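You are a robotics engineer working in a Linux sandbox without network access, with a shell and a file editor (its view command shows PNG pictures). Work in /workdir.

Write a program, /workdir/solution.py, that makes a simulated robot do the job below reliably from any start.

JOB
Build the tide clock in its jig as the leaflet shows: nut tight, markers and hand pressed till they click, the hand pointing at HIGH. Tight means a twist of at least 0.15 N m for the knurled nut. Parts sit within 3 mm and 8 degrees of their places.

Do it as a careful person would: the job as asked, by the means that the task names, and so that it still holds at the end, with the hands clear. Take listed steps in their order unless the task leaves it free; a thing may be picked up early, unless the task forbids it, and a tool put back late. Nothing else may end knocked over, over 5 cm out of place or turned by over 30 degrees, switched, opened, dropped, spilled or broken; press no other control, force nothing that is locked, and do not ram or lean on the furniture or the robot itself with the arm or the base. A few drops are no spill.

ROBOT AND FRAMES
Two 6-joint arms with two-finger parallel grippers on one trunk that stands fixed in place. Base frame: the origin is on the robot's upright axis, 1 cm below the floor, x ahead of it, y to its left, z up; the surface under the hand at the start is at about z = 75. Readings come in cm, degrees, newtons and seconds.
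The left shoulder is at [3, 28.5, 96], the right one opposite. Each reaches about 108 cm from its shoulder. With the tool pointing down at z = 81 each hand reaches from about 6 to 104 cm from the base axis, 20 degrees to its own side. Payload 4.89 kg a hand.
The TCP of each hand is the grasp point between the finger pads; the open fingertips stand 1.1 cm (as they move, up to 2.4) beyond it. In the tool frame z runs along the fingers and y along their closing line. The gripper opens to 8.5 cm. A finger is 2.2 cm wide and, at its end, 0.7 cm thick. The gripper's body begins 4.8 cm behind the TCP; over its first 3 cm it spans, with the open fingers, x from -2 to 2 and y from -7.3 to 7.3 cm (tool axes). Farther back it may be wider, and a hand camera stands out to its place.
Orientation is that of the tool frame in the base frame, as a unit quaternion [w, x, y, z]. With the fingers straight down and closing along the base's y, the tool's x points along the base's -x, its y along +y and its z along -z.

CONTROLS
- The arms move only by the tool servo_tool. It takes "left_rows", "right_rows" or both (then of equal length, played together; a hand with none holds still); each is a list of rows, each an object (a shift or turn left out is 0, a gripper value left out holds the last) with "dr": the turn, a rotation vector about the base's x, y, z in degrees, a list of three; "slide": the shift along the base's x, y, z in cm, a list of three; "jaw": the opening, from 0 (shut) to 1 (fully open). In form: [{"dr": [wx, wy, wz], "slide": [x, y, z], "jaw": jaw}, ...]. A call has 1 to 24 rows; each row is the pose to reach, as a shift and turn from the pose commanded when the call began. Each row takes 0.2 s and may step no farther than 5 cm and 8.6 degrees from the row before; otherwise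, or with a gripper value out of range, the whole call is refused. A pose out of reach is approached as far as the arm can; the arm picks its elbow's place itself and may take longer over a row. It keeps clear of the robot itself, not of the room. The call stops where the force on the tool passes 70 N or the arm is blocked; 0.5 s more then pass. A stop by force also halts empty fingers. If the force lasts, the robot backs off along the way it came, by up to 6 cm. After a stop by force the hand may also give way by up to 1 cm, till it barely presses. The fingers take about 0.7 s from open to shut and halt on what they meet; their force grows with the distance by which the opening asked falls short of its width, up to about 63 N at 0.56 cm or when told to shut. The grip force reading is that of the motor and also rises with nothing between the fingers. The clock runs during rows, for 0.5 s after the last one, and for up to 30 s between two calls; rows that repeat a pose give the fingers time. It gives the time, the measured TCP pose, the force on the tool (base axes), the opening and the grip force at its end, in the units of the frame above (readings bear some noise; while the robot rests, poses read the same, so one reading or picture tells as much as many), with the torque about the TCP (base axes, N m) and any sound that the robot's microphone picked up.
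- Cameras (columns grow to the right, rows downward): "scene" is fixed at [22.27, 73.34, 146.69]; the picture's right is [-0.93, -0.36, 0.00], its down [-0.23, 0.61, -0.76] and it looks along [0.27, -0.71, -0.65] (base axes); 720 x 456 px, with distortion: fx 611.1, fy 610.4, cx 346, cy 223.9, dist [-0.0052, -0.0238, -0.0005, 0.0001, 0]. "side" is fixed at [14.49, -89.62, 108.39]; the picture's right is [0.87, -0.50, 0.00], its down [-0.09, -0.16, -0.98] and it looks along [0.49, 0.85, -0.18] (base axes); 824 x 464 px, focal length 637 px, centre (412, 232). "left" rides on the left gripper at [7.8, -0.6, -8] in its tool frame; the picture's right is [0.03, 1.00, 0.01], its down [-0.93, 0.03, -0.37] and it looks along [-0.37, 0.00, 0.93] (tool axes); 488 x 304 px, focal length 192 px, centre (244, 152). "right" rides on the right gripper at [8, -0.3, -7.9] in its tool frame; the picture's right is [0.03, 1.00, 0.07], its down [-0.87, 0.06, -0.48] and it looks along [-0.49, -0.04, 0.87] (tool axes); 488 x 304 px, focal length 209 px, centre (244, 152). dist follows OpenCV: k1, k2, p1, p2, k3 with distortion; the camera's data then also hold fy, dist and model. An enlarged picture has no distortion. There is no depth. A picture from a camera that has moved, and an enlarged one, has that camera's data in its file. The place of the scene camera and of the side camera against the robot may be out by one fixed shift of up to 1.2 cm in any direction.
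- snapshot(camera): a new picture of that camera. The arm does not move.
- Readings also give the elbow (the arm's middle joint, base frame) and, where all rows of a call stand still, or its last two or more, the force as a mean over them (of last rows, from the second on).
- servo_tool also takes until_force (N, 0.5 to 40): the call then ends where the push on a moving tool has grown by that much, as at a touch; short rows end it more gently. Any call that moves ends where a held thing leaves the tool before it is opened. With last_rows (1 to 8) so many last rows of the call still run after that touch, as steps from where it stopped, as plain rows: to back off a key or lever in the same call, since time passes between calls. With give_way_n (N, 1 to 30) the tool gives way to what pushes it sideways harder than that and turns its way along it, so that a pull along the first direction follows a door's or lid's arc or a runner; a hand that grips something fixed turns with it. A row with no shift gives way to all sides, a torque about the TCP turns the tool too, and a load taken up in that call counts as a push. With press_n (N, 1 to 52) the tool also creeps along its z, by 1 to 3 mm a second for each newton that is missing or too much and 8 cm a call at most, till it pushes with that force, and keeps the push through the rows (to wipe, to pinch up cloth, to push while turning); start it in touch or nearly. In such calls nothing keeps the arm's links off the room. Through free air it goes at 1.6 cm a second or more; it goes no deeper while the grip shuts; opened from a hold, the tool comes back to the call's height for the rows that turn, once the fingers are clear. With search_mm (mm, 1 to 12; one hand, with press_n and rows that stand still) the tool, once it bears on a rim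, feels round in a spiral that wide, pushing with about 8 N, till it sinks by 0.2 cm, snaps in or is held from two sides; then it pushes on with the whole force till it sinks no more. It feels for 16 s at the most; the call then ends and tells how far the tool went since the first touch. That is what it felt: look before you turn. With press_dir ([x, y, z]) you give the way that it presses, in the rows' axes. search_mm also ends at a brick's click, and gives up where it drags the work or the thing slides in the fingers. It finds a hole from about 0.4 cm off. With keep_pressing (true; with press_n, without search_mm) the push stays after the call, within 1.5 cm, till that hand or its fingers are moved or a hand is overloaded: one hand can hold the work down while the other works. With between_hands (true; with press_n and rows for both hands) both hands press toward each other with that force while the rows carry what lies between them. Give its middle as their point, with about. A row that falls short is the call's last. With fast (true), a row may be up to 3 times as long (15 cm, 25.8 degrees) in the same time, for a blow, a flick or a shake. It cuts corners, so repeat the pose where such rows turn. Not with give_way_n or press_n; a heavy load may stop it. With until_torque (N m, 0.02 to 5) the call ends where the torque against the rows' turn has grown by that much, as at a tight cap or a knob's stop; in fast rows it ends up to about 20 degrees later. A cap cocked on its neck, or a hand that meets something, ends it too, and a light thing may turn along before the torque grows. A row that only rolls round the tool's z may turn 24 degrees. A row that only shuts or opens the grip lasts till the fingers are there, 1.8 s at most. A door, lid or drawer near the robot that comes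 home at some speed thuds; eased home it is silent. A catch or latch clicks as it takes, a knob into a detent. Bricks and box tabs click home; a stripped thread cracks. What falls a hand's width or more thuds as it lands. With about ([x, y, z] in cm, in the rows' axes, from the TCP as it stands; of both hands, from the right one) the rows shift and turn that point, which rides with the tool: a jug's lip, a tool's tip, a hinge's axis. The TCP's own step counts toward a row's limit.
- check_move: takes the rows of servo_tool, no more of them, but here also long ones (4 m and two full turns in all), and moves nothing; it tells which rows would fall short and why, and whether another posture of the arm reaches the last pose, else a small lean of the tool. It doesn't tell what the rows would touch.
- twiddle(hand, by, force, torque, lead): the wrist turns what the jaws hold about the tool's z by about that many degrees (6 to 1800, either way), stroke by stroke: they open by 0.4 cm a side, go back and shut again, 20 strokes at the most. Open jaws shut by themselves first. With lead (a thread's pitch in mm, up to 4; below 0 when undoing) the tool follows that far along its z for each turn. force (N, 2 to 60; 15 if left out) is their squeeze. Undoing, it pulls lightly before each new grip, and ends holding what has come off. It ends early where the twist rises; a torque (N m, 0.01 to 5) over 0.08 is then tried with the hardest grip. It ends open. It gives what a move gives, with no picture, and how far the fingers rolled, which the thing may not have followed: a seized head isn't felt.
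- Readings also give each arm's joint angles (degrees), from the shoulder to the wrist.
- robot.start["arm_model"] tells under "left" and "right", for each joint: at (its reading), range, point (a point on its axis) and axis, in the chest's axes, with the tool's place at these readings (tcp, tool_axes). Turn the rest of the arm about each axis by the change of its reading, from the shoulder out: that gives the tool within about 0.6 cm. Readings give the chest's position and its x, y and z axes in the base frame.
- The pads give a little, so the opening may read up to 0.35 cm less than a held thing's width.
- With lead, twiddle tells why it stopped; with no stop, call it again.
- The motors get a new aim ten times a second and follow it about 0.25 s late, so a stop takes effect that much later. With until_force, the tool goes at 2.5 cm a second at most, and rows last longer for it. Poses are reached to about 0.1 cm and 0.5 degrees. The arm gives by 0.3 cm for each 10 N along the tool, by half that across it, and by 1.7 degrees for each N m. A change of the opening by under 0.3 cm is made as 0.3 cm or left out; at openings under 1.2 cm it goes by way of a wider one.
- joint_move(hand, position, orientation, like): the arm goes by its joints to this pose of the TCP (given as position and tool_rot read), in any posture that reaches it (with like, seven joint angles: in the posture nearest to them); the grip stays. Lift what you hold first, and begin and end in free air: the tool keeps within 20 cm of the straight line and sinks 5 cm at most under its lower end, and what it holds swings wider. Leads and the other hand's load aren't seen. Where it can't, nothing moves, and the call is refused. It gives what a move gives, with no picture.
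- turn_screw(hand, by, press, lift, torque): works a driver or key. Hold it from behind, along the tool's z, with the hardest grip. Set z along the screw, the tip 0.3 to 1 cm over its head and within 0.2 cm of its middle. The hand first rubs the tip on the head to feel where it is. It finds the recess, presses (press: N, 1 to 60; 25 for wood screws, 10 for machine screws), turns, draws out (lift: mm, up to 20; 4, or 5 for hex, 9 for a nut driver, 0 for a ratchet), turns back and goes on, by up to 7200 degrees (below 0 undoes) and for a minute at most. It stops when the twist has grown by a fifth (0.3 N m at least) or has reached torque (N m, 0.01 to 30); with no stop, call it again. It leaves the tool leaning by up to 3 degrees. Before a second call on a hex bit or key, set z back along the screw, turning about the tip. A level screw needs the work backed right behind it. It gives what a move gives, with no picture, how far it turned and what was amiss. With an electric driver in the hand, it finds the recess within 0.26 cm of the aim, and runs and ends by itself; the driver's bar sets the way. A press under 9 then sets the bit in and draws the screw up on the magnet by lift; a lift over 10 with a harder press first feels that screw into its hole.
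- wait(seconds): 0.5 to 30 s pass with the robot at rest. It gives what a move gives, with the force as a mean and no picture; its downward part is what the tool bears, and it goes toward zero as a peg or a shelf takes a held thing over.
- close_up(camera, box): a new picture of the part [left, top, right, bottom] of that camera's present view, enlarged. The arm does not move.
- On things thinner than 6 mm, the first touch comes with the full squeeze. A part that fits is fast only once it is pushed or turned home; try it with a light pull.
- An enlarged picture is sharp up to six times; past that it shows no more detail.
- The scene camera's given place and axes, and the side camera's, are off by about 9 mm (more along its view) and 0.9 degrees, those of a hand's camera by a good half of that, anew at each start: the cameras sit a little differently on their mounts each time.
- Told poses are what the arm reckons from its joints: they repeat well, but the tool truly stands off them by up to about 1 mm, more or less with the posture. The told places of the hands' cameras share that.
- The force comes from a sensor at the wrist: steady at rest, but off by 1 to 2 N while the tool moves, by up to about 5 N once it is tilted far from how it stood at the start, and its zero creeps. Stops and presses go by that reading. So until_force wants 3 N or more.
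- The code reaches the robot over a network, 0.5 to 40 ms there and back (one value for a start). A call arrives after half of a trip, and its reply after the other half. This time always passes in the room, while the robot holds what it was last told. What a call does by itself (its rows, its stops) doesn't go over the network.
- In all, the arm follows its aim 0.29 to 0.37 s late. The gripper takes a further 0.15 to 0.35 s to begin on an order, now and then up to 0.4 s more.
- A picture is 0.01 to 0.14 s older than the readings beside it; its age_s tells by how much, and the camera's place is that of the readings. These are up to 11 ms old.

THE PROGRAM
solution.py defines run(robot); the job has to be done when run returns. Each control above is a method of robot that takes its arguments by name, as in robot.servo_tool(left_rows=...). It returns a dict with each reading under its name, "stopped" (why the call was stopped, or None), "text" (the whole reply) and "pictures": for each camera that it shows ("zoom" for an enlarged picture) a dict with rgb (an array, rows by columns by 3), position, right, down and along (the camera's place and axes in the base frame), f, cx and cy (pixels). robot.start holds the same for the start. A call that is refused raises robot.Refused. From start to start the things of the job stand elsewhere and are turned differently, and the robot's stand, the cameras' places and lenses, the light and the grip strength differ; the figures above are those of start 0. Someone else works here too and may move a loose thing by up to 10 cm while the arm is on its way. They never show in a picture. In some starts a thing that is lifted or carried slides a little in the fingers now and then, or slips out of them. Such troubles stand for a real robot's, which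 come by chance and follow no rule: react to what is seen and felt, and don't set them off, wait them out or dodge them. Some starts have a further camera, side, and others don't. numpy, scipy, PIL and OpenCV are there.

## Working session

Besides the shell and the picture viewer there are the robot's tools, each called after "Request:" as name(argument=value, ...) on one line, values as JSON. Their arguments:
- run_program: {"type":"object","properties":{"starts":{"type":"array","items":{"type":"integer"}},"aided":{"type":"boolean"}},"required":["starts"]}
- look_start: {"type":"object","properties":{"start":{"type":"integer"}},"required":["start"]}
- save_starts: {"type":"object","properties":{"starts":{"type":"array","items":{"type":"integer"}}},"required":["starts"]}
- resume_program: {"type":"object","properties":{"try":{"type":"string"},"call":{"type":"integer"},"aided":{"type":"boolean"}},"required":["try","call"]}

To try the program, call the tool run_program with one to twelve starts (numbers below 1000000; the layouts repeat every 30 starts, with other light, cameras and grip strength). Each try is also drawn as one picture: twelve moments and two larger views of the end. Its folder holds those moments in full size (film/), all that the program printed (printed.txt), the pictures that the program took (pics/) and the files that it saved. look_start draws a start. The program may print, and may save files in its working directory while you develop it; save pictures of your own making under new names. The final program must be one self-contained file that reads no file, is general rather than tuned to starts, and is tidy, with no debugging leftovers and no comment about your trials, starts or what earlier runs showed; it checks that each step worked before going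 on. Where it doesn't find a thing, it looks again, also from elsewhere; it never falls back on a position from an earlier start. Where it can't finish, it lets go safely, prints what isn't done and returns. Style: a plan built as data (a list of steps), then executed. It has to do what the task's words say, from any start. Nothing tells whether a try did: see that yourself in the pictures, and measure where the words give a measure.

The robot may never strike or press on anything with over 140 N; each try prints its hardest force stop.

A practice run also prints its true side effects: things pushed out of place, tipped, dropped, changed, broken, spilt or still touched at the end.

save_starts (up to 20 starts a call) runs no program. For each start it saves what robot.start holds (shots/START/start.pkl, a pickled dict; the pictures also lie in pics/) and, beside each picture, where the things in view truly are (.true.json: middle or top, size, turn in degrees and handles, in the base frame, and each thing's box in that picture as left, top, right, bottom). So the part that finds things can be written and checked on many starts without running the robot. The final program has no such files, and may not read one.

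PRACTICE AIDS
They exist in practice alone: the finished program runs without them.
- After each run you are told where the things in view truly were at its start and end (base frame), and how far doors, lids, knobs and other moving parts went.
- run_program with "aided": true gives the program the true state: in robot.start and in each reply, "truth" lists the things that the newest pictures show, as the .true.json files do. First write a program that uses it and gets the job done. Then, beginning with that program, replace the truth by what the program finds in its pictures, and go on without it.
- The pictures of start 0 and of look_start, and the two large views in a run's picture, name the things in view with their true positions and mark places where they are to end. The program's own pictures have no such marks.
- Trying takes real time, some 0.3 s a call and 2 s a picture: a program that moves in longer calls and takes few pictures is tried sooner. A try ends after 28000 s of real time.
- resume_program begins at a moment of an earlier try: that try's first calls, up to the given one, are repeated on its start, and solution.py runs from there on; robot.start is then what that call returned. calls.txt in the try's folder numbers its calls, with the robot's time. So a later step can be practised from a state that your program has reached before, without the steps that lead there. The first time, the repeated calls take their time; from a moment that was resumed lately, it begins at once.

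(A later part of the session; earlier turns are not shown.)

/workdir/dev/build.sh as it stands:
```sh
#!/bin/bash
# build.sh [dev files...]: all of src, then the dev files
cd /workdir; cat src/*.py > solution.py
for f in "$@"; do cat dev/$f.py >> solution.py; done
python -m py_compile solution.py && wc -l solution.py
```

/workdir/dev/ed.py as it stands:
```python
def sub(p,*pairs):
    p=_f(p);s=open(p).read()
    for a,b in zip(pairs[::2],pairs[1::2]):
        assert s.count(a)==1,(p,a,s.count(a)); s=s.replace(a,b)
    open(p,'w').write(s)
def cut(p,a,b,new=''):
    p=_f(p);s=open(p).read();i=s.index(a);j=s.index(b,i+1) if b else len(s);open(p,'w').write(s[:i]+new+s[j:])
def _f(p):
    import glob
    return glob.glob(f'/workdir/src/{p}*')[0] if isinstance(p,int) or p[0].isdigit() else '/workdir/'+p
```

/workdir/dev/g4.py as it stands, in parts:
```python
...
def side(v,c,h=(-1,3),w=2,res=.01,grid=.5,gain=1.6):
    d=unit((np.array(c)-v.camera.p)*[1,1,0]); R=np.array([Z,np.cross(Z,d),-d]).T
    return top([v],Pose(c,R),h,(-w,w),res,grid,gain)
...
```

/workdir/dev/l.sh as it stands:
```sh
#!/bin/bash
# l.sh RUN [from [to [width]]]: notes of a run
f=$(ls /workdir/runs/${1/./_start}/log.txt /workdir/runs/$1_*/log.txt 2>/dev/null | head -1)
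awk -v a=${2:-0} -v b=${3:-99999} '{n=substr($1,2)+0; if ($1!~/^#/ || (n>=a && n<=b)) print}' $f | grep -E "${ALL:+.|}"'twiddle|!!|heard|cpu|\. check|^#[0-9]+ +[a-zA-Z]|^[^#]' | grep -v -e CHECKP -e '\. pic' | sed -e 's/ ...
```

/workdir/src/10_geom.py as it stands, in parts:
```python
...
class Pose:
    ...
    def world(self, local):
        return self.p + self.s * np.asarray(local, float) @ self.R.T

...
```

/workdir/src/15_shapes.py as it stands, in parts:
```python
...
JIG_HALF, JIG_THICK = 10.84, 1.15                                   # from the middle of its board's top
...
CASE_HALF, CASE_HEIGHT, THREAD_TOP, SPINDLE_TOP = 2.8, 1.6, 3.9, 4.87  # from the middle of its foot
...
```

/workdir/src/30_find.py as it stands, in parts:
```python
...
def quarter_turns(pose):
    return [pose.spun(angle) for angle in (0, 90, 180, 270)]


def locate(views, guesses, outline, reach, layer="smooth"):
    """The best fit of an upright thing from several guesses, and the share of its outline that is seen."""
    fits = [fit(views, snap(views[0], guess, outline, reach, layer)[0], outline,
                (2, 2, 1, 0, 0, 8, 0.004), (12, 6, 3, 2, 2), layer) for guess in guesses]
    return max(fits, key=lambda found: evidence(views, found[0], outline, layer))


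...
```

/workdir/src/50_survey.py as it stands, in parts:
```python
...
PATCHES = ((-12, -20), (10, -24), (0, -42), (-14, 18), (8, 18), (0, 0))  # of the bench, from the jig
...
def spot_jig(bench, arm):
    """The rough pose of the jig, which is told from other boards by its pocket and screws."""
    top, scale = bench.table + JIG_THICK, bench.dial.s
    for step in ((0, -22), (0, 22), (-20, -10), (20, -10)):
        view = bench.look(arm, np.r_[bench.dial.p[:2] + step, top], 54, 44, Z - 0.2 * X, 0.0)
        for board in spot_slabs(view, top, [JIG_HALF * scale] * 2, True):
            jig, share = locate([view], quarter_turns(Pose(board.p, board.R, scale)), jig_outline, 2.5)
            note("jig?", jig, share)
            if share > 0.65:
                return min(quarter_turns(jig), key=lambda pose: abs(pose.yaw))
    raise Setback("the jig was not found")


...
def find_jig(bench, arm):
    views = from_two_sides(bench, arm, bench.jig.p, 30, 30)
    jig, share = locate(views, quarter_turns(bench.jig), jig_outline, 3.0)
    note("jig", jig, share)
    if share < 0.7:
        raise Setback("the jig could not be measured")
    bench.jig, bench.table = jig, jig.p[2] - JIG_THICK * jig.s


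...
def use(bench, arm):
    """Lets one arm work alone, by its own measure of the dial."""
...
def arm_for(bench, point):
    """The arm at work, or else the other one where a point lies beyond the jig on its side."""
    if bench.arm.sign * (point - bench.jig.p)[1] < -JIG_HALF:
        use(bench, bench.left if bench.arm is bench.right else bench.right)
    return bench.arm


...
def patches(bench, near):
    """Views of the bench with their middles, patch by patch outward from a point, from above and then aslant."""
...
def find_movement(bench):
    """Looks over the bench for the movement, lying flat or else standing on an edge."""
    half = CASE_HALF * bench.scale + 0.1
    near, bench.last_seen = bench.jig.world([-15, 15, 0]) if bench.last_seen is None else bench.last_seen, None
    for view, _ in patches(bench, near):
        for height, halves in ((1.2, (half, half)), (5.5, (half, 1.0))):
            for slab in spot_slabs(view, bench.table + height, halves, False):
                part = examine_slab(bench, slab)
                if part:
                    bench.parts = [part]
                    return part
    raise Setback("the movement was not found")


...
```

```bash
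cd /workdir; dev/l.sh 042.31 60 170 200; echo; dev/l.sh 041.37 60 130 200; echo;  dev/l.sh 041.43 45 200 200
```

```text
#66 STEP set the movement into the jig
#75 level, leaning (<[59.66 4.6 76.11] yaw160.6 tilt0.0>, np.float64(0.11486486486486487)) (<[57.94 5.41 79.56] axis-0 tilt128.3>, np.float64(0.6138461538461538))
#75 movement <[57.94 5.41 79.56] axis-0 tilt128.3> 0.614
#81 level, leaning (<[58.48 5.14 77.05] yaw158.4 tilt0.0>, np.float64(0.1444954128440367)) (<[57.92 5.41 79.52] axis-1 tilt127.7>, np.float64(0.7256493506493507))
#81 movement <[57.92 5.41 79.52] axis-1 tilt127.7> 0.726
#83 take movement <[57.92 5.41 79.52] axis-1 tilt127.7> left <[61.56 5.31 81.62] axis177 tilt135.0> -10.327 7.103 True 0.000
#84 stands movement [0.01 0.01 0. ] 0.775
#86 gripped 6.040 6.003
#89 lay down movement <[49.65 17.93 76.9 ] axis-0 tilt44.6>
#102 movement <[49.49 17.71 74.79] yaw94.0 tilt0.0> 0.883
#105 take movement <[49.49 17.71 74.79] yaw94.0 tilt0.0> left <[49.49 17.71 77.63] yaw-176.0 tilt180.0> 17.631 7.130 True 0.000
#106 stands movement [0.06 0. 0. ] 0.844
#108 gripped 6.000 6.003
#111 bring movement <[60.61 -2.66 78.92] yaw87.1 tilt180.0>
#112 regauge movement [-0.06 -0.04 -0.04] 0.992 0.919
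#118 felt [0. 0. 0.] [-0.04 0.01 0. ] 0.018 -0.250 [0.5 0.7 3.9]
#127 movement sits <[0.05 0.05 0.03] yaw0.5 tilt0.7> 0.758

#60 stands movement [ 0.03 -0.01 0. ] 0.912
#62 gripped 5.960 5.958
#66 DROPPED movement 0.772 <[54.2 13.9 83.88] yaw-115.7 tilt179.8> <[-3.9 3.72 6.24] yaw-30.1 tilt0.2>
#66 SETBACK set the movement into the jig Setback('dropped') fit_movement bring _hover2
#77 level, leaning (<[51.65 15.88 78.65] yaw-164.1 tilt0.0>, np.float64(0.1686746987951807)) (<[52.2 14.03 77.53] axis109 tilt90.3>, np.float64(0.6302816901408451))
#77 movement <[52.2 14.03 77.53] axis109 tilt90.3> 0.630
#83 level, leaning (<[51.71 15.6 75.57] yaw15.9 tilt0.0>, np.float64(0.21481481481481482)) (<[52.21 14.02 77.55] axis109 tilt90.3>, np.float64(0.7295081967213115))
#83 movement <[52.21 14.02 77.55] axis109 tilt90.3> 0.730
#85 take movement <[52.21 14.02 77.55] axis109 tilt90.3> left <[51.51 16.05 78.93] axis-70 tilt165.0> -7.828 7.058 True 0.000
#86 stands movement [ 0.04 -0.02 0. ] 0.662
#88 gripped 5.960 5.958
#91 lay down movement <[37.65 18.92 74.34] axis90 tilt15.4>
#104 movement <[37.7 19.43 73.35] yaw-90.2 tilt0.0> 0.853
#107 take movement <[37.7 19.43 73.35] yaw-90.2 tilt0.0> left <[37.7 19.43 76.17] yaw89.8 tilt180.0> 18.585 7.062 True 0.000
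#108 stands movement [-0.02 -0.04 0. ] 0.913
#110 gripped 5.960 5.958
#113 bring movement <[58.34 10.46 77.62] yaw-175.7 tilt180.0>
#114 regauge movement [-0. 0.03 -0. ] 0.985 0.906
#119 felt [0. 0. 0.] [0. 0. 0.] -0.129 -0.250 [-1.4 0.4 3.4]
#128 movement sits <[ 0.03 -0.06 -0.17] yaw0.2 tilt0.6> 0.868

#47 leaflet <[15.9 4.54 -1.3 ] axis-179 tilt59.7> 1.000
#53 leaflet reads 1.000 ['blue', 'aqua', 'aqua', 'white', 'aqua', 'aqua', 'brown', 'green', 'green', 'white', 'green', 'green'] [{'white', 'blue', 'brown'}, {'white', 'aqua'}, {'white', 'green'}] [-0.
#53 STEP set the movement into the jig
#62 level, leaning (<[21.24 14.26 78.65] yaw90.2 tilt0.0>, np.float64(0.16331658291457288)) (<[16.47 15.53 77.21] axis180 tilt93.1>, np.float64(0.4015544041450777))
#62 movement <[16.47 15.53 77.21] axis180 tilt93.1> 0.402
#68 level, leaning (<[21.28 13.44 78.18] yaw94.6 tilt0.0>, np.float64(0.1598984771573604)) (<[18.22 18.41 84.66] axis-180 tilt60.4>, np.float64(0.27586206896551724))
#68 movement <[18.22 18.41 84.66] axis-180 tilt60.4> 0.276
#74 level, leaning (<[19.91 14.63 77.88] yaw95.2 tilt0.0>, np.float64(0.2141057934508816)) (<[16.45 16.2 77.15] axis-180 tilt92.9>, np.float64(0.4162303664921466))
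#74 movement <[16.45 16.2 77.15] axis-180 tilt92.9> 0.416
#83 . check right hand would fall short: row 20, 21, 22, 23, 24 (row 20: the arm would meet the other arm; short by 2.6 cm and 4.0 degrees; no clear posture reaches the last pose from here)
#84 . check right hand would fall short: row 20, 21, 22, 23, 24 (row 20: the arm would meet the other arm; short by 5.1 cm and 7.0 degrees; no clear posture reaches the last pose from here)
#85 . check right hand would fall short: row 20, 21, 22, 23, 24 (row 20: the arm would meet the other arm; short by 4.9 cm and 7.0 degrees; no clear posture reaches the last pose from here)
#86 . check right hand would fall short: row 20, 21, 22, 23, 24 (row 20: the arm would meet the other arm; short by 4.6 cm and 6.0 degrees; no clear posture reaches the last pose from here)
#87 . check right hand would fall short: row 21, 22, 23, 24 (row 21: the arm would meet the other arm; short by 1.4 cm and 1.0 degrees; no clear posture reaches the last pose from here)
#88 . check right hand would fall short: row 20, 21, 22, 23, 24 (row 20: the arm would meet the other arm; short by 1.9 cm and 1.0 degrees; no clear posture reaches the last pose from here)
#89 . check right hand would fall short: row 22, 23, 24 (row 22: the arm would meet the other arm; short by 0.7 cm and 0.0 degrees; no clear posture reaches the last pose from here; it does with the t
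#90 . check right hand would fall short: row 21, 22, 23, 24 (row 21: the arm would meet the other arm; short by 0.7 cm and 0.0 degrees; no clear posture reaches the last pose from here; it does with t
#91 . check right hand would fall short: row 21, 22, 23, 24 (row 21: the arm would meet the other arm; short by 2.3 cm and 0.0 degrees; no clear posture reaches the last pose from here; it does with t
#92 . check right hand would fall short: row 21, 22, 23, 24 (row 21: the arm would meet the other arm; short by 3.3 cm and 1.0 degrees; no clear posture reaches the last pose from here; it does with t
#93 . check right hand would fall short: row 21, 22, 23, 24 (row 21: the arm would meet the other arm; short by 1.3 cm and 2.0 degrees; no clear posture reaches the last pose from here)
#94 . check right hand would fall short: row 21, 22, 23, 24 (row 21: the arm would meet the other arm; short by 3.6 cm and 6.0 degrees; no clear posture reaches the last pose from here)
#95 . check right hand would fall short: row 21, 22, 23, 24 (row 21: the arm would meet the other arm; short by 3.8 cm and 6.0 degrees; no clear posture reaches the last pose from here)
#96 . check right hand would fall short: row 21, 22, 23, 24 (row 21: the arm would meet the other arm; short by 3.8 cm and 6.0 degrees; no clear posture reaches the last pose from here)
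#107 . check right hand would fall short: row 13, 14, 15, 16, 17, 18, 19, 20, 21, 22, 23, 24 (row 13: the arm would meet the other arm; short by 0.0 cm and 3.0 degrees; another posture of the arm reac
#108 . check right hand would fall short: row 13, 14, 15, 16, 17, 18, 19, 20, 21, 22, 23, 24 (row 13: the arm would meet the other arm; short by 0.0 cm and 3.0 degrees; another posture of the arm reac
#109 . check right hand would fall short: row 14, 15, 16, 17, 18, 19, 20, 21, 22, 23, 24 (row 14: the arm would meet the other arm; short by 0.1 cm and 6.0 degrees; another posture of the arm reaches 
#119 calibrated right 5 [ 0.04 -0.11 -0.8 -0.12 0.24 0.49] <[35.96 32.66 79.39] yaw16.1 tilt0.2> 0.029 0.334 [ 0.07 -0.19]
#128 movement <[30.42 -4.53 73.78] yaw6.1 tilt0.0> 0.910
#131 take movement <[30.42 -4.53 73.78] yaw6.1 tilt0.0> right <[30.42 -4.53 76.5 ] yaw-173.9 tilt180.0> 20.007 6.574 True 0.000
#132 stands movement [0. 0. 0.] 0.000
#132 SETBACK set the movement into the jig Setback('the movement is no longer where it was') fit_movement bring fetch take
#143 movement <[30.85 2.36 73.78] yaw-16.0 tilt0.0> 0.961
#146 take movement <[30.85 2.36 73.78] yaw-16.0 tilt0.0> right <[30.85 2.36 76.5 ] yaw-106.0 tilt180.0> 19.968 6.574 True 0.000
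#147 stands movement [0.03 0.06 0. ] 0.800
#149 gripped 5.470 5.489
#153 DROPPED movement 0.414 <[34.25 3.49 82.35] yaw-102.1 tilt179.9> <[-13.87 -3.44 4.55] yaw-16.8 tilt0.1>
#153 SETBACK set the movement into the jig Setback('dropped') fit_movement bring _hover2
#164 level, leaning (<[36.21 3.36 78.22] yaw-77.0 tilt0.0>, np.float64(0.14213197969543148)) (<[34.03 3.18 74.31] yaw8.6 tilt11.1>, np.float64(0.8985074626865671))
#164 movement <[34.03 3.18 74.31] yaw8.6 tilt11.1> 0.899
#170 level, leaning (<[33.99 3.17 74.54] yaw9.1 tilt0.0>, np.float64(0.555256064690027)) (<[34.05 3.18 74.32] yaw8.5 tilt10.8>, np.float64(0.844559585492228))
#170 movement <[34.05 3.18 74.32] yaw8.5 tilt10.8> 0.845
#173 take movement <[34.05 3.18 74.32] yaw8.5 tilt10.8> right <[33.83 3.16 77.02] yaw-171.6 tilt179.6> 28.772 6.568 True 0.000
#174 stands movement [-0.01 0.01 0. ] 0.906
#176 gripped 5.470 5.489
#179 bring movement <[48.07 8.09 77.76] yaw-175.3 tilt169.3>
#180 regauge movement [0.03 0.03 0.02] 0.995 0.946
#185 felt [0. 0. 0.] [-0.08 0.01 0. ] 0.022 -0.250 [-1.6 -0.9 6. ]
#194 movement sits <[-0.05 -0.07 -0.15] yaw0.2 tilt0.2> 0.851
```

```bash
cd /workdir; dev/l.sh 040.38 30 90 200 | head -30; cat src/30_find.py
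```

```text
#35 jig <[54.51 -5.94 74.38] yaw88.1 tilt0.0> 0.871
#41 leaflet <[ 11.91 -12.06 -1.49] axis-177 tilt59.6> 0.291
#41 SETBACK stock Setback('the leaflet was not found') take_stock find_leaflet
#47 dial <[54.16 13.82 77.89] yaw0.4 tilt0.0> 0.867 1
#50 jig? <[54.5 -5.94 74.38] yaw-1.9 tilt0.0> 0.860
#66 calibrated left 5 [-0.1 0.35 -0.97 -0.23 0.38 -0.2 ] <[53.59 13.64 78.97] yaw0.5 tilt0.1> 0.024 0.915 [ 0.1 -0.07]
#72 jig <[54.55 -5.96 74.37] yaw-1.9 tilt0.0> 0.883
#78 leaflet <[13.55 0.62 -1.33] axis-178 tilt59.4> 0.984
#84 leaflet reads 1.000 ['blue', 'green', 'green', 'white', 'green', 'green', 'brown', 'aqua', 'aqua', 'white', 'aqua', 'aqua'] [{'blue', 'white', 'brown'}, {'white', 'green'}, {'aqua', 'white'}] [-0.
#84 STEP set the movement into the jig
# ---------------------------------------------------------------- finding the large things

BENCH_X, BENCH_Y = (15.0, 108.0), (-66.0, 66.0)


def dial_outline(view, pose):
    return [path_edge(view, pose, ring(HOLE, -0.08, 24, hole), 3.0) for hole in DIAL_HOLES]


def face_outline(view, pose):
    return dial_outline(view, pose) + silhouette(view, pose, [DIAL_BODY], 4.0)


def jig_outline(view, pose):
    edges = silhouette(view, pose, [JIG_BOARD], 5.0)
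    edges += [path_edge(view, pose, ring(0.385, 0.0, 24, screw), 3.0) for screw in JIG_SCREWS]
    for half in (POCKET_INNER, POCKET_OUTER):
        wall = np.vstack([[half, POCKET_GAP, POCKET_HEIGHT], np.roll(square(half, POCKET_HEIGHT), 2, 0),
                          [half, -POCKET_GAP, POCKET_HEIGHT]])
        edges.append(path_edge(view, pose, wall, 5.0, closed=False))
    return edges


def rack_outline(view, pose):
    block = square(1.0) * [RACK_DEEP, RACK_WIDE, 0]
    tray = [[x, y, TRAY_TOP] for x, y in ((-RACK_DEEP - 1, RACK_WIDE), (TRAY_END, RACK_WIDE),
                                          (TRAY_END, -RACK_WIDE), (-RACK_DEEP - 1, -RACK_WIDE))]
    return [path_edge(view, pose, block), path_edge(view, pose, tray, closed=False)]


def plan_outline(view, pose):
    return [path_edge(view, pose, square(PLAN_HALF) + PLAN_MIDDLE, 2.0)]


def leaflet_outline(view, pose):
    return [path_edge(view, pose, SHEET[::-1], 6.0)] + plan_outline(view, pose)


def dark_spots(view, z):
    """The places of round dark spots of a hole's size on a level at this height."""
    xs, ys = np.arange(*BENCH_X, 0.12), np.arange(*BENCH_Y, 0.12)
    image, valid = view.flat(Pose(Z * z), xs, ys)
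    grey = image.mean(-1)
    around = cv2.morphologyEx(grey, cv2.MORPH_CLOSE, cv2.getStructuringElement(cv2.MORPH_ELLIPSE, (15, 15)))
    _, _, stats, centres = cv2.connectedComponentsWithStats(((grey < 0.68 * around) & valid).astype(np.uint8))
    wide, high, area = stats[:, 2], stats[:, 3], stats[:, 4]
    ok = (area > 10) & (area < 100) & (area > 0.55 * wide * high) & (np.abs(np.log(wide / high)) < 0.6)
    return np.c_[xs[0] + 0.12 * centres[ok, 1], ys[0] + 0.12 * centres[ok, 0], np.full(ok.sum(), z)]


def spot_dial(views, z):
    """The dial's rough pose from its ring of holes, but for its turn by whole hours."""
    spots = np.vstack([dark_spots(view, z) for view in views])
    flat = spots[:, 0] + 1j * spots[:, 1]
    hours = np.exp(1j * np.arange(12) * np.pi / 6)
    most, found = 6.5, None
    for centre in flat:
        near = flat[np.abs(np.abs(flat - centre) / DIAL_RING - 1) < 0.2] - centre
        for arm in near:
            score = np.exp(-(np.abs(arm * hours[:, None] - near).min(1) / 0.5) ** 2).sum()
            if score > most:
                most = score
                found = Pose([centre.real, centre.imag, z], turn(Z * np.angle(arm, True)), abs(arm) / DIAL_RING)
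    return found


def ink(views, dial, points):
    """How far each point, from 0 to 1, differs in brightness from the dial's face."""
    total, count = np.full(len(points), 0.005), np.full(len(points), 0.01)
    for view in views:
        uv, face = view.project(points), view.project(dial.world(ring(5.8, 0, 90)))
        red, blank = (np.log(view.sample(pixels)[:, 0] + 1) for pixels in (uv, face))
        total += view.shows(uv) * np.clip(np.abs(red - np.median(blank)) / 0.4, 0, 1)
        count += view.shows(uv)
    return total / count


def orient_dial(views, dial):
    """Turns the dial by whole hours till its corners and the bars printed beside HIGH agree."""
    across = np.r_[np.linspace(5.9, 8.0, 8), -np.linspace(5.9, 8.0, 8)]
    bars, blank = box((7.2, 8.1), across, (0,)), box((6.3, -6.3, -7.2, -8.1), across, (0,))
    trials = [dial.spun(30 * k) for k in range(12)]
    scores = [ink(views, dial, trial.world(bars)).mean() - 2 * ink(views, dial, trial.world(blank)).mean()
              for trial in trials]
    return trials[np.argmax(scores)], max(scores) - sorted(scores)[-2]


def fit_dial_face(views, dial):
    """The dial's pose near a guess, however it leans, and the share of its outline that is seen."""
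    middle = meeting_point(views, [snap(view, dial, face_outline, 1.6)[0].p for view in views])
    fits = []
    for lean in np.vstack([np.zeros(3), ring(7, 0, 6), ring(15, 0, 12)]):
        guess = Pose(middle, turn(lean) @ dial.R, dial.s)
        fits.append(fit(views, guess, face_outline, (1, 1, 0.5, 3, 3, 4, 0), (8, 6, 4, 2, 2)))
        if fits[-1][1] > 0.65:
            break
    return max(fits, key=lambda found: found[1])


def fit_leaflet(views, guess):
    """The leaflet's pose somewhere beside a guess, and the share of its outline that is seen."""
    fits = []
    for yaw, aside in itertools.product((0, -5, 5, -12, 12), (0, -8, 8, -16, 16)):
        rough = Pose(guess.world(aside * Y), turn(Z * yaw) @ guess.R)
        rough, _ = snap(views[int(aside > 0)], rough, leaflet_outline, 7.0, "darkness")
        fits.append(fit(views, rough, leaflet_outline, (3, 3, 0.2, 1, 1, 6, 0.02), (12, 6, 3, 2), "darkness"))
        if fits[-1][1] > 0.9:
            break
    return max(fits, key=lambda found: found[1])


def best_rectangles(inside, outside, cell, halves, yaws, count=3):
    """The best (score, row, column, yaw) of rectangles that hold `inside` and are ringed by `outside`."""
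    n = int((np.hypot(*halves) + 2.5) / cell)
    grid = np.stack(np.mgrid[-n:n + 1, -n:n + 1], -1) * cell
    scores = []
    for yaw in yaws:
        beyond = (np.abs(grid @ turn(Z * yaw)[:2, :2]) - halves).max(-1)
        core = (beyond < 0) * (1.0 + 3.0 * (beyond > -1.5))
        rim = 1.0 * ((beyond > 0) & (beyond < 1.5))
        scores.append(sum(cv2.filter2D(image.astype(np.float32), -1, kernel / kernel.sum(),
                                       borderType=cv2.BORDER_CONSTANT)
                          for image, kernel in ((inside, core), (outside, rim))))
    top, which = np.max(scores, 0), np.argmax(scores, 0)
    found = []
    for _ in range(count):
        i, j = np.unravel_index(top.argmax(), top.shape)
        found.append((top[i, j], i, j, yaws[which[i, j]]))
        cv2.circle(top, (int(j), int(i)), int(min(halves) / cell), -9.0, -1)
    return found


def bench_tint(image, valid):
    """The tint of the green bench top: the commonest greenish one."""
    tints = tint(image[valid])
    counts, reds, blues = np.histogram2d(tints[:, 0], tints[:, 1], 40, [[-0.9, -0.08], [-0.7, 0.15]])
    i, j = np.unravel_index(ndimage.gaussian_filter(counts, 1.5, mode="constant").argmax(), counts.shape)
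    return np.array([reds[i:i + 2].mean(), blues[j:j + 2].mean()])


def spot_slabs(view, z, halves, wooden):
    """Rough poses of wooden or else black rectangles of this size on the bench, the likeliest first."""
    cell = 0.3
    xs, ys = np.arange(*BENCH_X, cell), np.arange(*BENCH_Y, cell)
    image, valid = view.flat(Pose(Z * z), xs, ys)
    off, grey = tint(image) - bench_tint(image, valid), image.mean(-1)
    green = ramp(norm(off, axis=-1), 0.24, 0.14) * valid
    if wooden:
        alike = ramp(off[..., 0] - off[..., 1], 0.3, 0.45) * (off[..., 0] < 1.0) * valid
    else:
        alike = (1 - green) * ramp(grey / np.average(grey, weights=green + 1e-9), 1.3, 0.9) * valid
        alike *= ramp(norm(tint(image) - view.white, axis=-1), 0.45, 0.3)
    yaws = np.arange(0, 90 if halves[0] == halves[1] else 180, 3)
    found = best_rectangles(alike - green, 0.5 * (green - alike), cell, np.array(halves), yaws)
    return [Pose([xs[i], ys[j], z], turn(Z * yaw)) for score, i, j, yaw in found if score > 0.6]


def spot_scrap_tray(view, ground):
    """The pose and body of the red scrap tray to the right of this frame on the bench, or None."""
    cell = 0.3
    xs, ys = np.arange(-22.0, 26.0, cell), np.arange(-76.0, -30.0, cell)
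    image, valid = view.flat(ground.shifted(0.7 * SCRAP_HEIGHT * Z), xs, ys)
    colour = chroma(tint(image) - view.white)
    red = (np.abs(colour) > 0.45) & (np.abs(np.angle(colour, True) + 5) < 30) & valid
    red = cv2.morphologyEx(red.astype(np.uint8), cv2.MORPH_OPEN, np.ones((4, 4), np.uint8))
    outlines = cv2.findContours(red.T.copy(), cv2.RETR_EXTERNAL, cv2.CHAIN_APPROX_NONE)[0]
    patch = max(outlines, key=cv2.contourArea, default=None)
    if patch is None or cv2.contourArea(patch) * cell ** 2 < 30:
        return None
    (i, j), sides, yaw = cv2.minAreaRect(patch)
    deep, wide = np.array(sides) * cell / 2 + 0.6
    return (ground.carrying(Pose([xs[0] + cell * i, ys[0] + cell * j, 0], turn(Z * yaw))),
            box((-deep, deep), (-wide, wide), (0, SCRAP_HEIGHT)))


def ramp(value, zero, one):
    return np.clip((value - zero) / (one - zero), 0, 1)


def quarter_turns(pose):
    return [pose.spun(angle) for angle in (0, 90, 180, 270)]


def locate(views, guesses, outline, reach, layer="smooth"):
    """The best fit of an upright thing from several guesses, and the share of its outline that is seen."""
    fits = [fit(views, snap(views[0], guess, outline, reach, layer)[0], outline,
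                (2, 2, 1, 0, 0, 8, 0.004), (12, 6, 3, 2, 2), layer) for guess in guesses]
    return max(fits, key=lambda found: evidence(views, found[0], outline, layer))


def solve_mount(sightings, dial, felt=None):
    """Corrects a hand camera's mount, in place, from its views of the dial; returns the dial's pose.

    Each sighting is a view with the holes it shows and their pixels. Every view may
    be off by a small shift of its own, as the arm's reckoning is. `felt` is a point of
    the dial's face that the fingers have touched.
    """
    mount = sightings[0][0].mount

    def misses(x):
        mount[:] = x[:6]
        pose = dial.nudged(x[6:13])
        seen = [(view.project(pose.world(holes) + shift) - uv).ravel()
                for (view, holes, uv), shift in zip(sightings, x[13:].reshape(-1, 3))]
        return np.concatenate(seen + [[0.0 if felt is None else 30 * pose.local(felt)[2]]])

    spread = np.r_[0.5, 0.5, 1.2, 0.5, 0.5, 0.5, 3, 3, 3, 0.1, 0.1, 5, 0.1, np.full(3 * len(sightings), 0.04)]
    start = np.r_[mount, np.zeros(len(spread) - 6)]
    x = least_squares(lambda x: np.r_[misses(x) / 0.4, x / spread], start, x_scale=spread).x
    misses(x)
    return dial.nudged(x[6:13]), np.abs(x[13:]).max()
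```

```bash
cd /workdir/dev; cat > /tmp/e.py <<'EOF'
from ed import *
sub(50,'''locate(views, quarter_turns(bench.jig), jig_outline, 3.0)''','''locate(views, [bench.jig], jig_outline, 3.0)''',
'''    """The rough pose of the jig, which is told from other boards by its pocket and screws."""''',
'''    """The rough pose of the jig, which faces the worker and is told from other boards by its pocket and screws."""''',
'''    """The arm at work, or else the other one where a point lies beyond the jig on its side."""
    if bench.arm.sign * (point - bench.jig.p)[1] < -JIG_HALF:
        use(bench, bench.left if bench.arm is bench.right else bench.right)
''','''    """The arm at work, or else the other one where it is ready and a point lies beyond the jig on its side."""
    other = bench.left if bench.arm is bench.right else bench.right
    if other.calibrated and other.sign * (point - bench.jig.p)[1] > JIG_HALF:
        use(bench, other)
''','''    half = CASE_HALF * bench.scale + 0.1
    near, bench.last_seen = bench.jig.world([-15, 15, 0]) if bench.last_seen is None else bench.last_seen, None
    for view, _ in patches(bench, near):
        for height, halves in ((1.2, (half, half)), (5.5, (half, 1.0))):
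''','''    half, handled = CASE_HALF * bench.scale + 0.1, bench.last_seen is not None
    flat, on_edge = (1.2, (half, half)), (5.5, (half, 1.0))
    near, bench.last_seen = bench.last_seen if handled else bench.jig.world([-15, 15, 0]), None
    for count, (view, _) in enumerate(patches(bench, near)):
        for height, halves in (flat, on_edge) if handled or count >= len(PATCHES) else (flat,):
''')
EOF
PYTHONPATH=. python /tmp/e.py; cd ..; grep -h "^#[0-9]* jig <" runs/03[0-9]_*/log.txt runs/04*/log.txt | sed 's/.*yaw//' | awk '{print $1, $3}' | sort -n | awk '{printf "%s/%s ",$1,$2}'; dev/build.sh trace full
```

```text
-5.2/0.961 -5.0/0.899 -4.9/0.874 -4.9/0.880 -4.8/0.881 -4.3/0.981 -3.9/0.887 -3.6/0.909 -3.2/0.956 -3.2/0.959 -3.1/0.956 -3.1/0.960 -2.9/0.966 -2.9/0.971 -2.9/0.974 -2.8/0.960 -2.8/0.973 -2.7/0.960 -2.7/0.982 -1.9/0.812 -1.9/0.820 -1.9/0.883 -1.8/0.802 -1.7/0.804 -0.7/0.873 -0.3/0.888 0.6/0.981 0.7/0.968 1.2/0.956 1.7/0.902 1.9/0.972 3.0/0.863 3.0/0.954 3.2/0.964 3.3/0.843 3.3/0.850 3.3/0.894 4.2/0.973 4.2/0.973 4.3/0.978 4.3/0.979 4.7/0.951 5.0/0.957 5.2/0.960 5.2/0.971 5.4/0.914 5.4/0.963 5.5/0.965 5.5/0.974 5.7/0.911 5.7/0.913 5.8/0.920 5.8/0.960 6.3/0.909 88.1/0.871 2538 solution.py
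```

```bash
cd /workdir; for f in runs/0*/log.txt; do if grep -q "held thing left" $f; then echo $f; grep -n -B6 "held thing left" $f | grep -E "take|bring|gripped|held thing|DROPPED" | cut -c1-170; fi; done 2>/dev/null | head -80
```

```text
runs/019_start32/log.txt
430-#362 gripped 1.480 1.808
431:#363   . t636.8   R[45.38 -0.96 77.87] F[-0.7 -0.6  0.7] T[ 0.07 -0.12 -0.07] w0.0 g0.0 {'stopped': 'stopped in row 3 (right hand): the held thing left the tool'}
runs/020_start32/log.txt
56-#61 gripped 5.970 5.946
58:#64   . t69.7   L[32.35 30.45 83.56] F[ 0.1 -0.8  0.8] T[ 0.12 -0.01 -0.04] w5.34 g0.2 {'stopped': 'stopped in row 5 (left hand): the held thing left the tool'}
runs/025_start56/log.txt
218-#199 take nut <[ 53.37 -14.37  73.91] yaw0.0 tilt0.0> right <[ 53.37 -14.37  76.48] yaw-165.0 tilt180.0> -0.072 3.306 True
223-#202 gripped 2.200 2.206
224:#203   . t271.1   R[ 53.37 -14.33  79.26] F[ 0.  -0.7 -0.4] T[ 0.11 -0.01  0.  ] w1.83 g0.8 {'stopped': 'stopped in row 7 (right hand): the held thing left the tool'}
runs/030_start67/log.txt
52-#59 take movement <[39.88 25.98 73.7 ] yaw-127.2 tilt0.0> left <[39.88 25.98 76.52] yaw142.8 tilt180.0> 19.461 7.001 True
56-#62 gripped 5.960 5.946
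58:#64   . t70.6   L[52.28 15.6  87.34] F[-0.3 -0.5 -0.5] T[ 0.04 -0.05  0.01] w5.52 g0.0 {'stopped': 'stopped in row 17 (left hand): the held thing left the tool'}
78-#84 gripped 4.840 5.946
79-#84 SETBACK set the movement into the jig Setback('the movement was not gripped') fit_movement bring fetch take take
80:#85   . t95.1   L[56.04 14.85 78.52] F[-0.1 -1.   2.9] T[ 0.1  -0.05  0.02] w5.47 g0.3 {'stopped': 'stopped in row 1 (left hand): the held thing left the tool'}
runs/031_start64/log.txt
67:#284   . t400.1   R[ 57.86 -15.97  77.43] F[-0.3  0.1 -0.1] T[-0.04 -0.03 -0.01] w1.48 g0.0 {'stopped': 'stopped in row 4 (right hand): the held thing left the tool'}
84:#301   . t421.5   R[ 57.68 -16.03  77.48] F[-0.6 -0.3 -0.3] T[ 0.03 -0.07 -0.01] w0.0 g0.0 {'stopped': 'stopped in row 4 (right hand): the held thing left the tool'}
101:#318   . t447.5   R[ 57.66 -15.57  77.06] F[-0.9  0.5  1.7] T[-0.02 -0.13  0.03] w1.78 g0.1 {'stopped': 'stopped in row 1 (right hand): the held thing left the tool'}
120:#337   . t471.3   R[ 57.69 -15.84  77.58] F[-1.3 -0.7  0.3] T[ 0.05 -0.13  0.04] w1.59 g0.0 {'stopped': 'stopped in row 3 (right hand): the held thing left the tool'}
runs/032_start64/log.txt
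96:#320 !!  . t451.3   R[ 57.71 -15.99  77.13] F[0.1 0.7 0.2] T[-0.12  0.01 -0.02] w2.0 g1.3 {'stopped': 'stopped in row 16 (right hand): the held thing left the tool', '
111:#336 !!  . t473.9   R[ 57.76 -15.93  76.89] F[0.3 0.5 0.1] T[-0.03  0.05  0.01] w1.66 g0.1 {'stopped': 'stopped in row 15 (right hand): the held thing left the tool',
126:#352 !!  . t494.2   R[ 56.94 -15.42  77.17] F[-2.2 -1.3 -0.4] T[ 0.05 -0.21  0.2 ] w2.04 g0.4 {'stopped': 'stopped in row 7 (right hand): the held thing left the tool
141:#368 !!  . t515.5   R[ 57.26 -15.81  76.89] F[-2.4 -0.3 -0.5] T[-0.06 -0.24  0.13] w1.85 g0.0 {'stopped': 'stopped in row 11 (right hand): the held thing left the too
runs/033_start67/log.txt
52-#59 take movement <[39.87 25.98 73.66] yaw-127.2 tilt0.0> left <[39.87 25.98 76.47] yaw142.8 tilt180.0> 19.722 7.015 True
56-#62 gripped 5.960 5.955
58:#65   . t67.8   L[42.79 23.63 83.4 ] F[-0.3 -0.2  0.1] T[ 0.01 -0.04  0.01] w5.47 g0.0 {'stopped': 'stopped in row 4 (left hand): the held thing left the tool'}
runs/035_start61/log.txt
275-#246 take nut <[ 55.04 -10.4   79.3 ] yaw0.0 tilt0.0> right <[ 55.04 -10.4   81.91] yaw-165.0 tilt180.0> -0.416 3.462 True
280-#249 gripped 2.310 2.362
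281:#250   . t320.9   R[ 55.04 -10.37  85.08] F[0. 0. 0.] T[ 0.02  0.03 -0.04] w1.79 g0.1 {'stopped': 'stopped in row 8 (right hand): the held thing left the tool'}
runs/035_start70/log.txt
275-#245 take nut <[56.71 -4.93 74.13] yaw-0.0 tilt0.0> right <[56.71 -4.93 76.72] yaw-90.0 tilt180.0> 5.714 3.349 True
280-#248 gripped 2.180 2.249
281:#249   . t321.1   R[56.73 -4.89 79.98] F[0.6 0.4 0.1] T[-0.04  0.08 -0.04] w1.76 g0.1 {'stopped': 'stopped in row 8 (right hand): the held thing left the tool'}
722-#626 bring aqua marker <[55.5   3.34 80.09] axis133 tilt128.2>
728:#630   . t983.2   L[55.9  3.  80.7] F[-1.4 -0.1 -0.5] T[ 0.06 -0.11 -0.12] w1.25 g0.2 {'stopped': 'stopped in row 5 (left hand): the held thing left the tool'}
runs/039_start84/log.txt
56-#62 gripped 5.400 5.416
58:#65   . t69.9   L[37.72 20.59 84.23] F[0.  0.4 0. ] T[-0.07  0.01  0.  ] w4.92 g0.1 {'stopped': 'stopped in row 5 (left hand): the held thing left the tool'}
runs/041_start35/log.txt
86-#89 gripped 5.800 5.813
88:#92   . t114.0   L[46.76 -7.95 81.55] F[ 0.   0.5 -0.1] T[-0.08  0.01  0.  ] w5.08 g0.4 {'stopped': 'stopped in row 3 (left hand): the held thing left the tool'}
```

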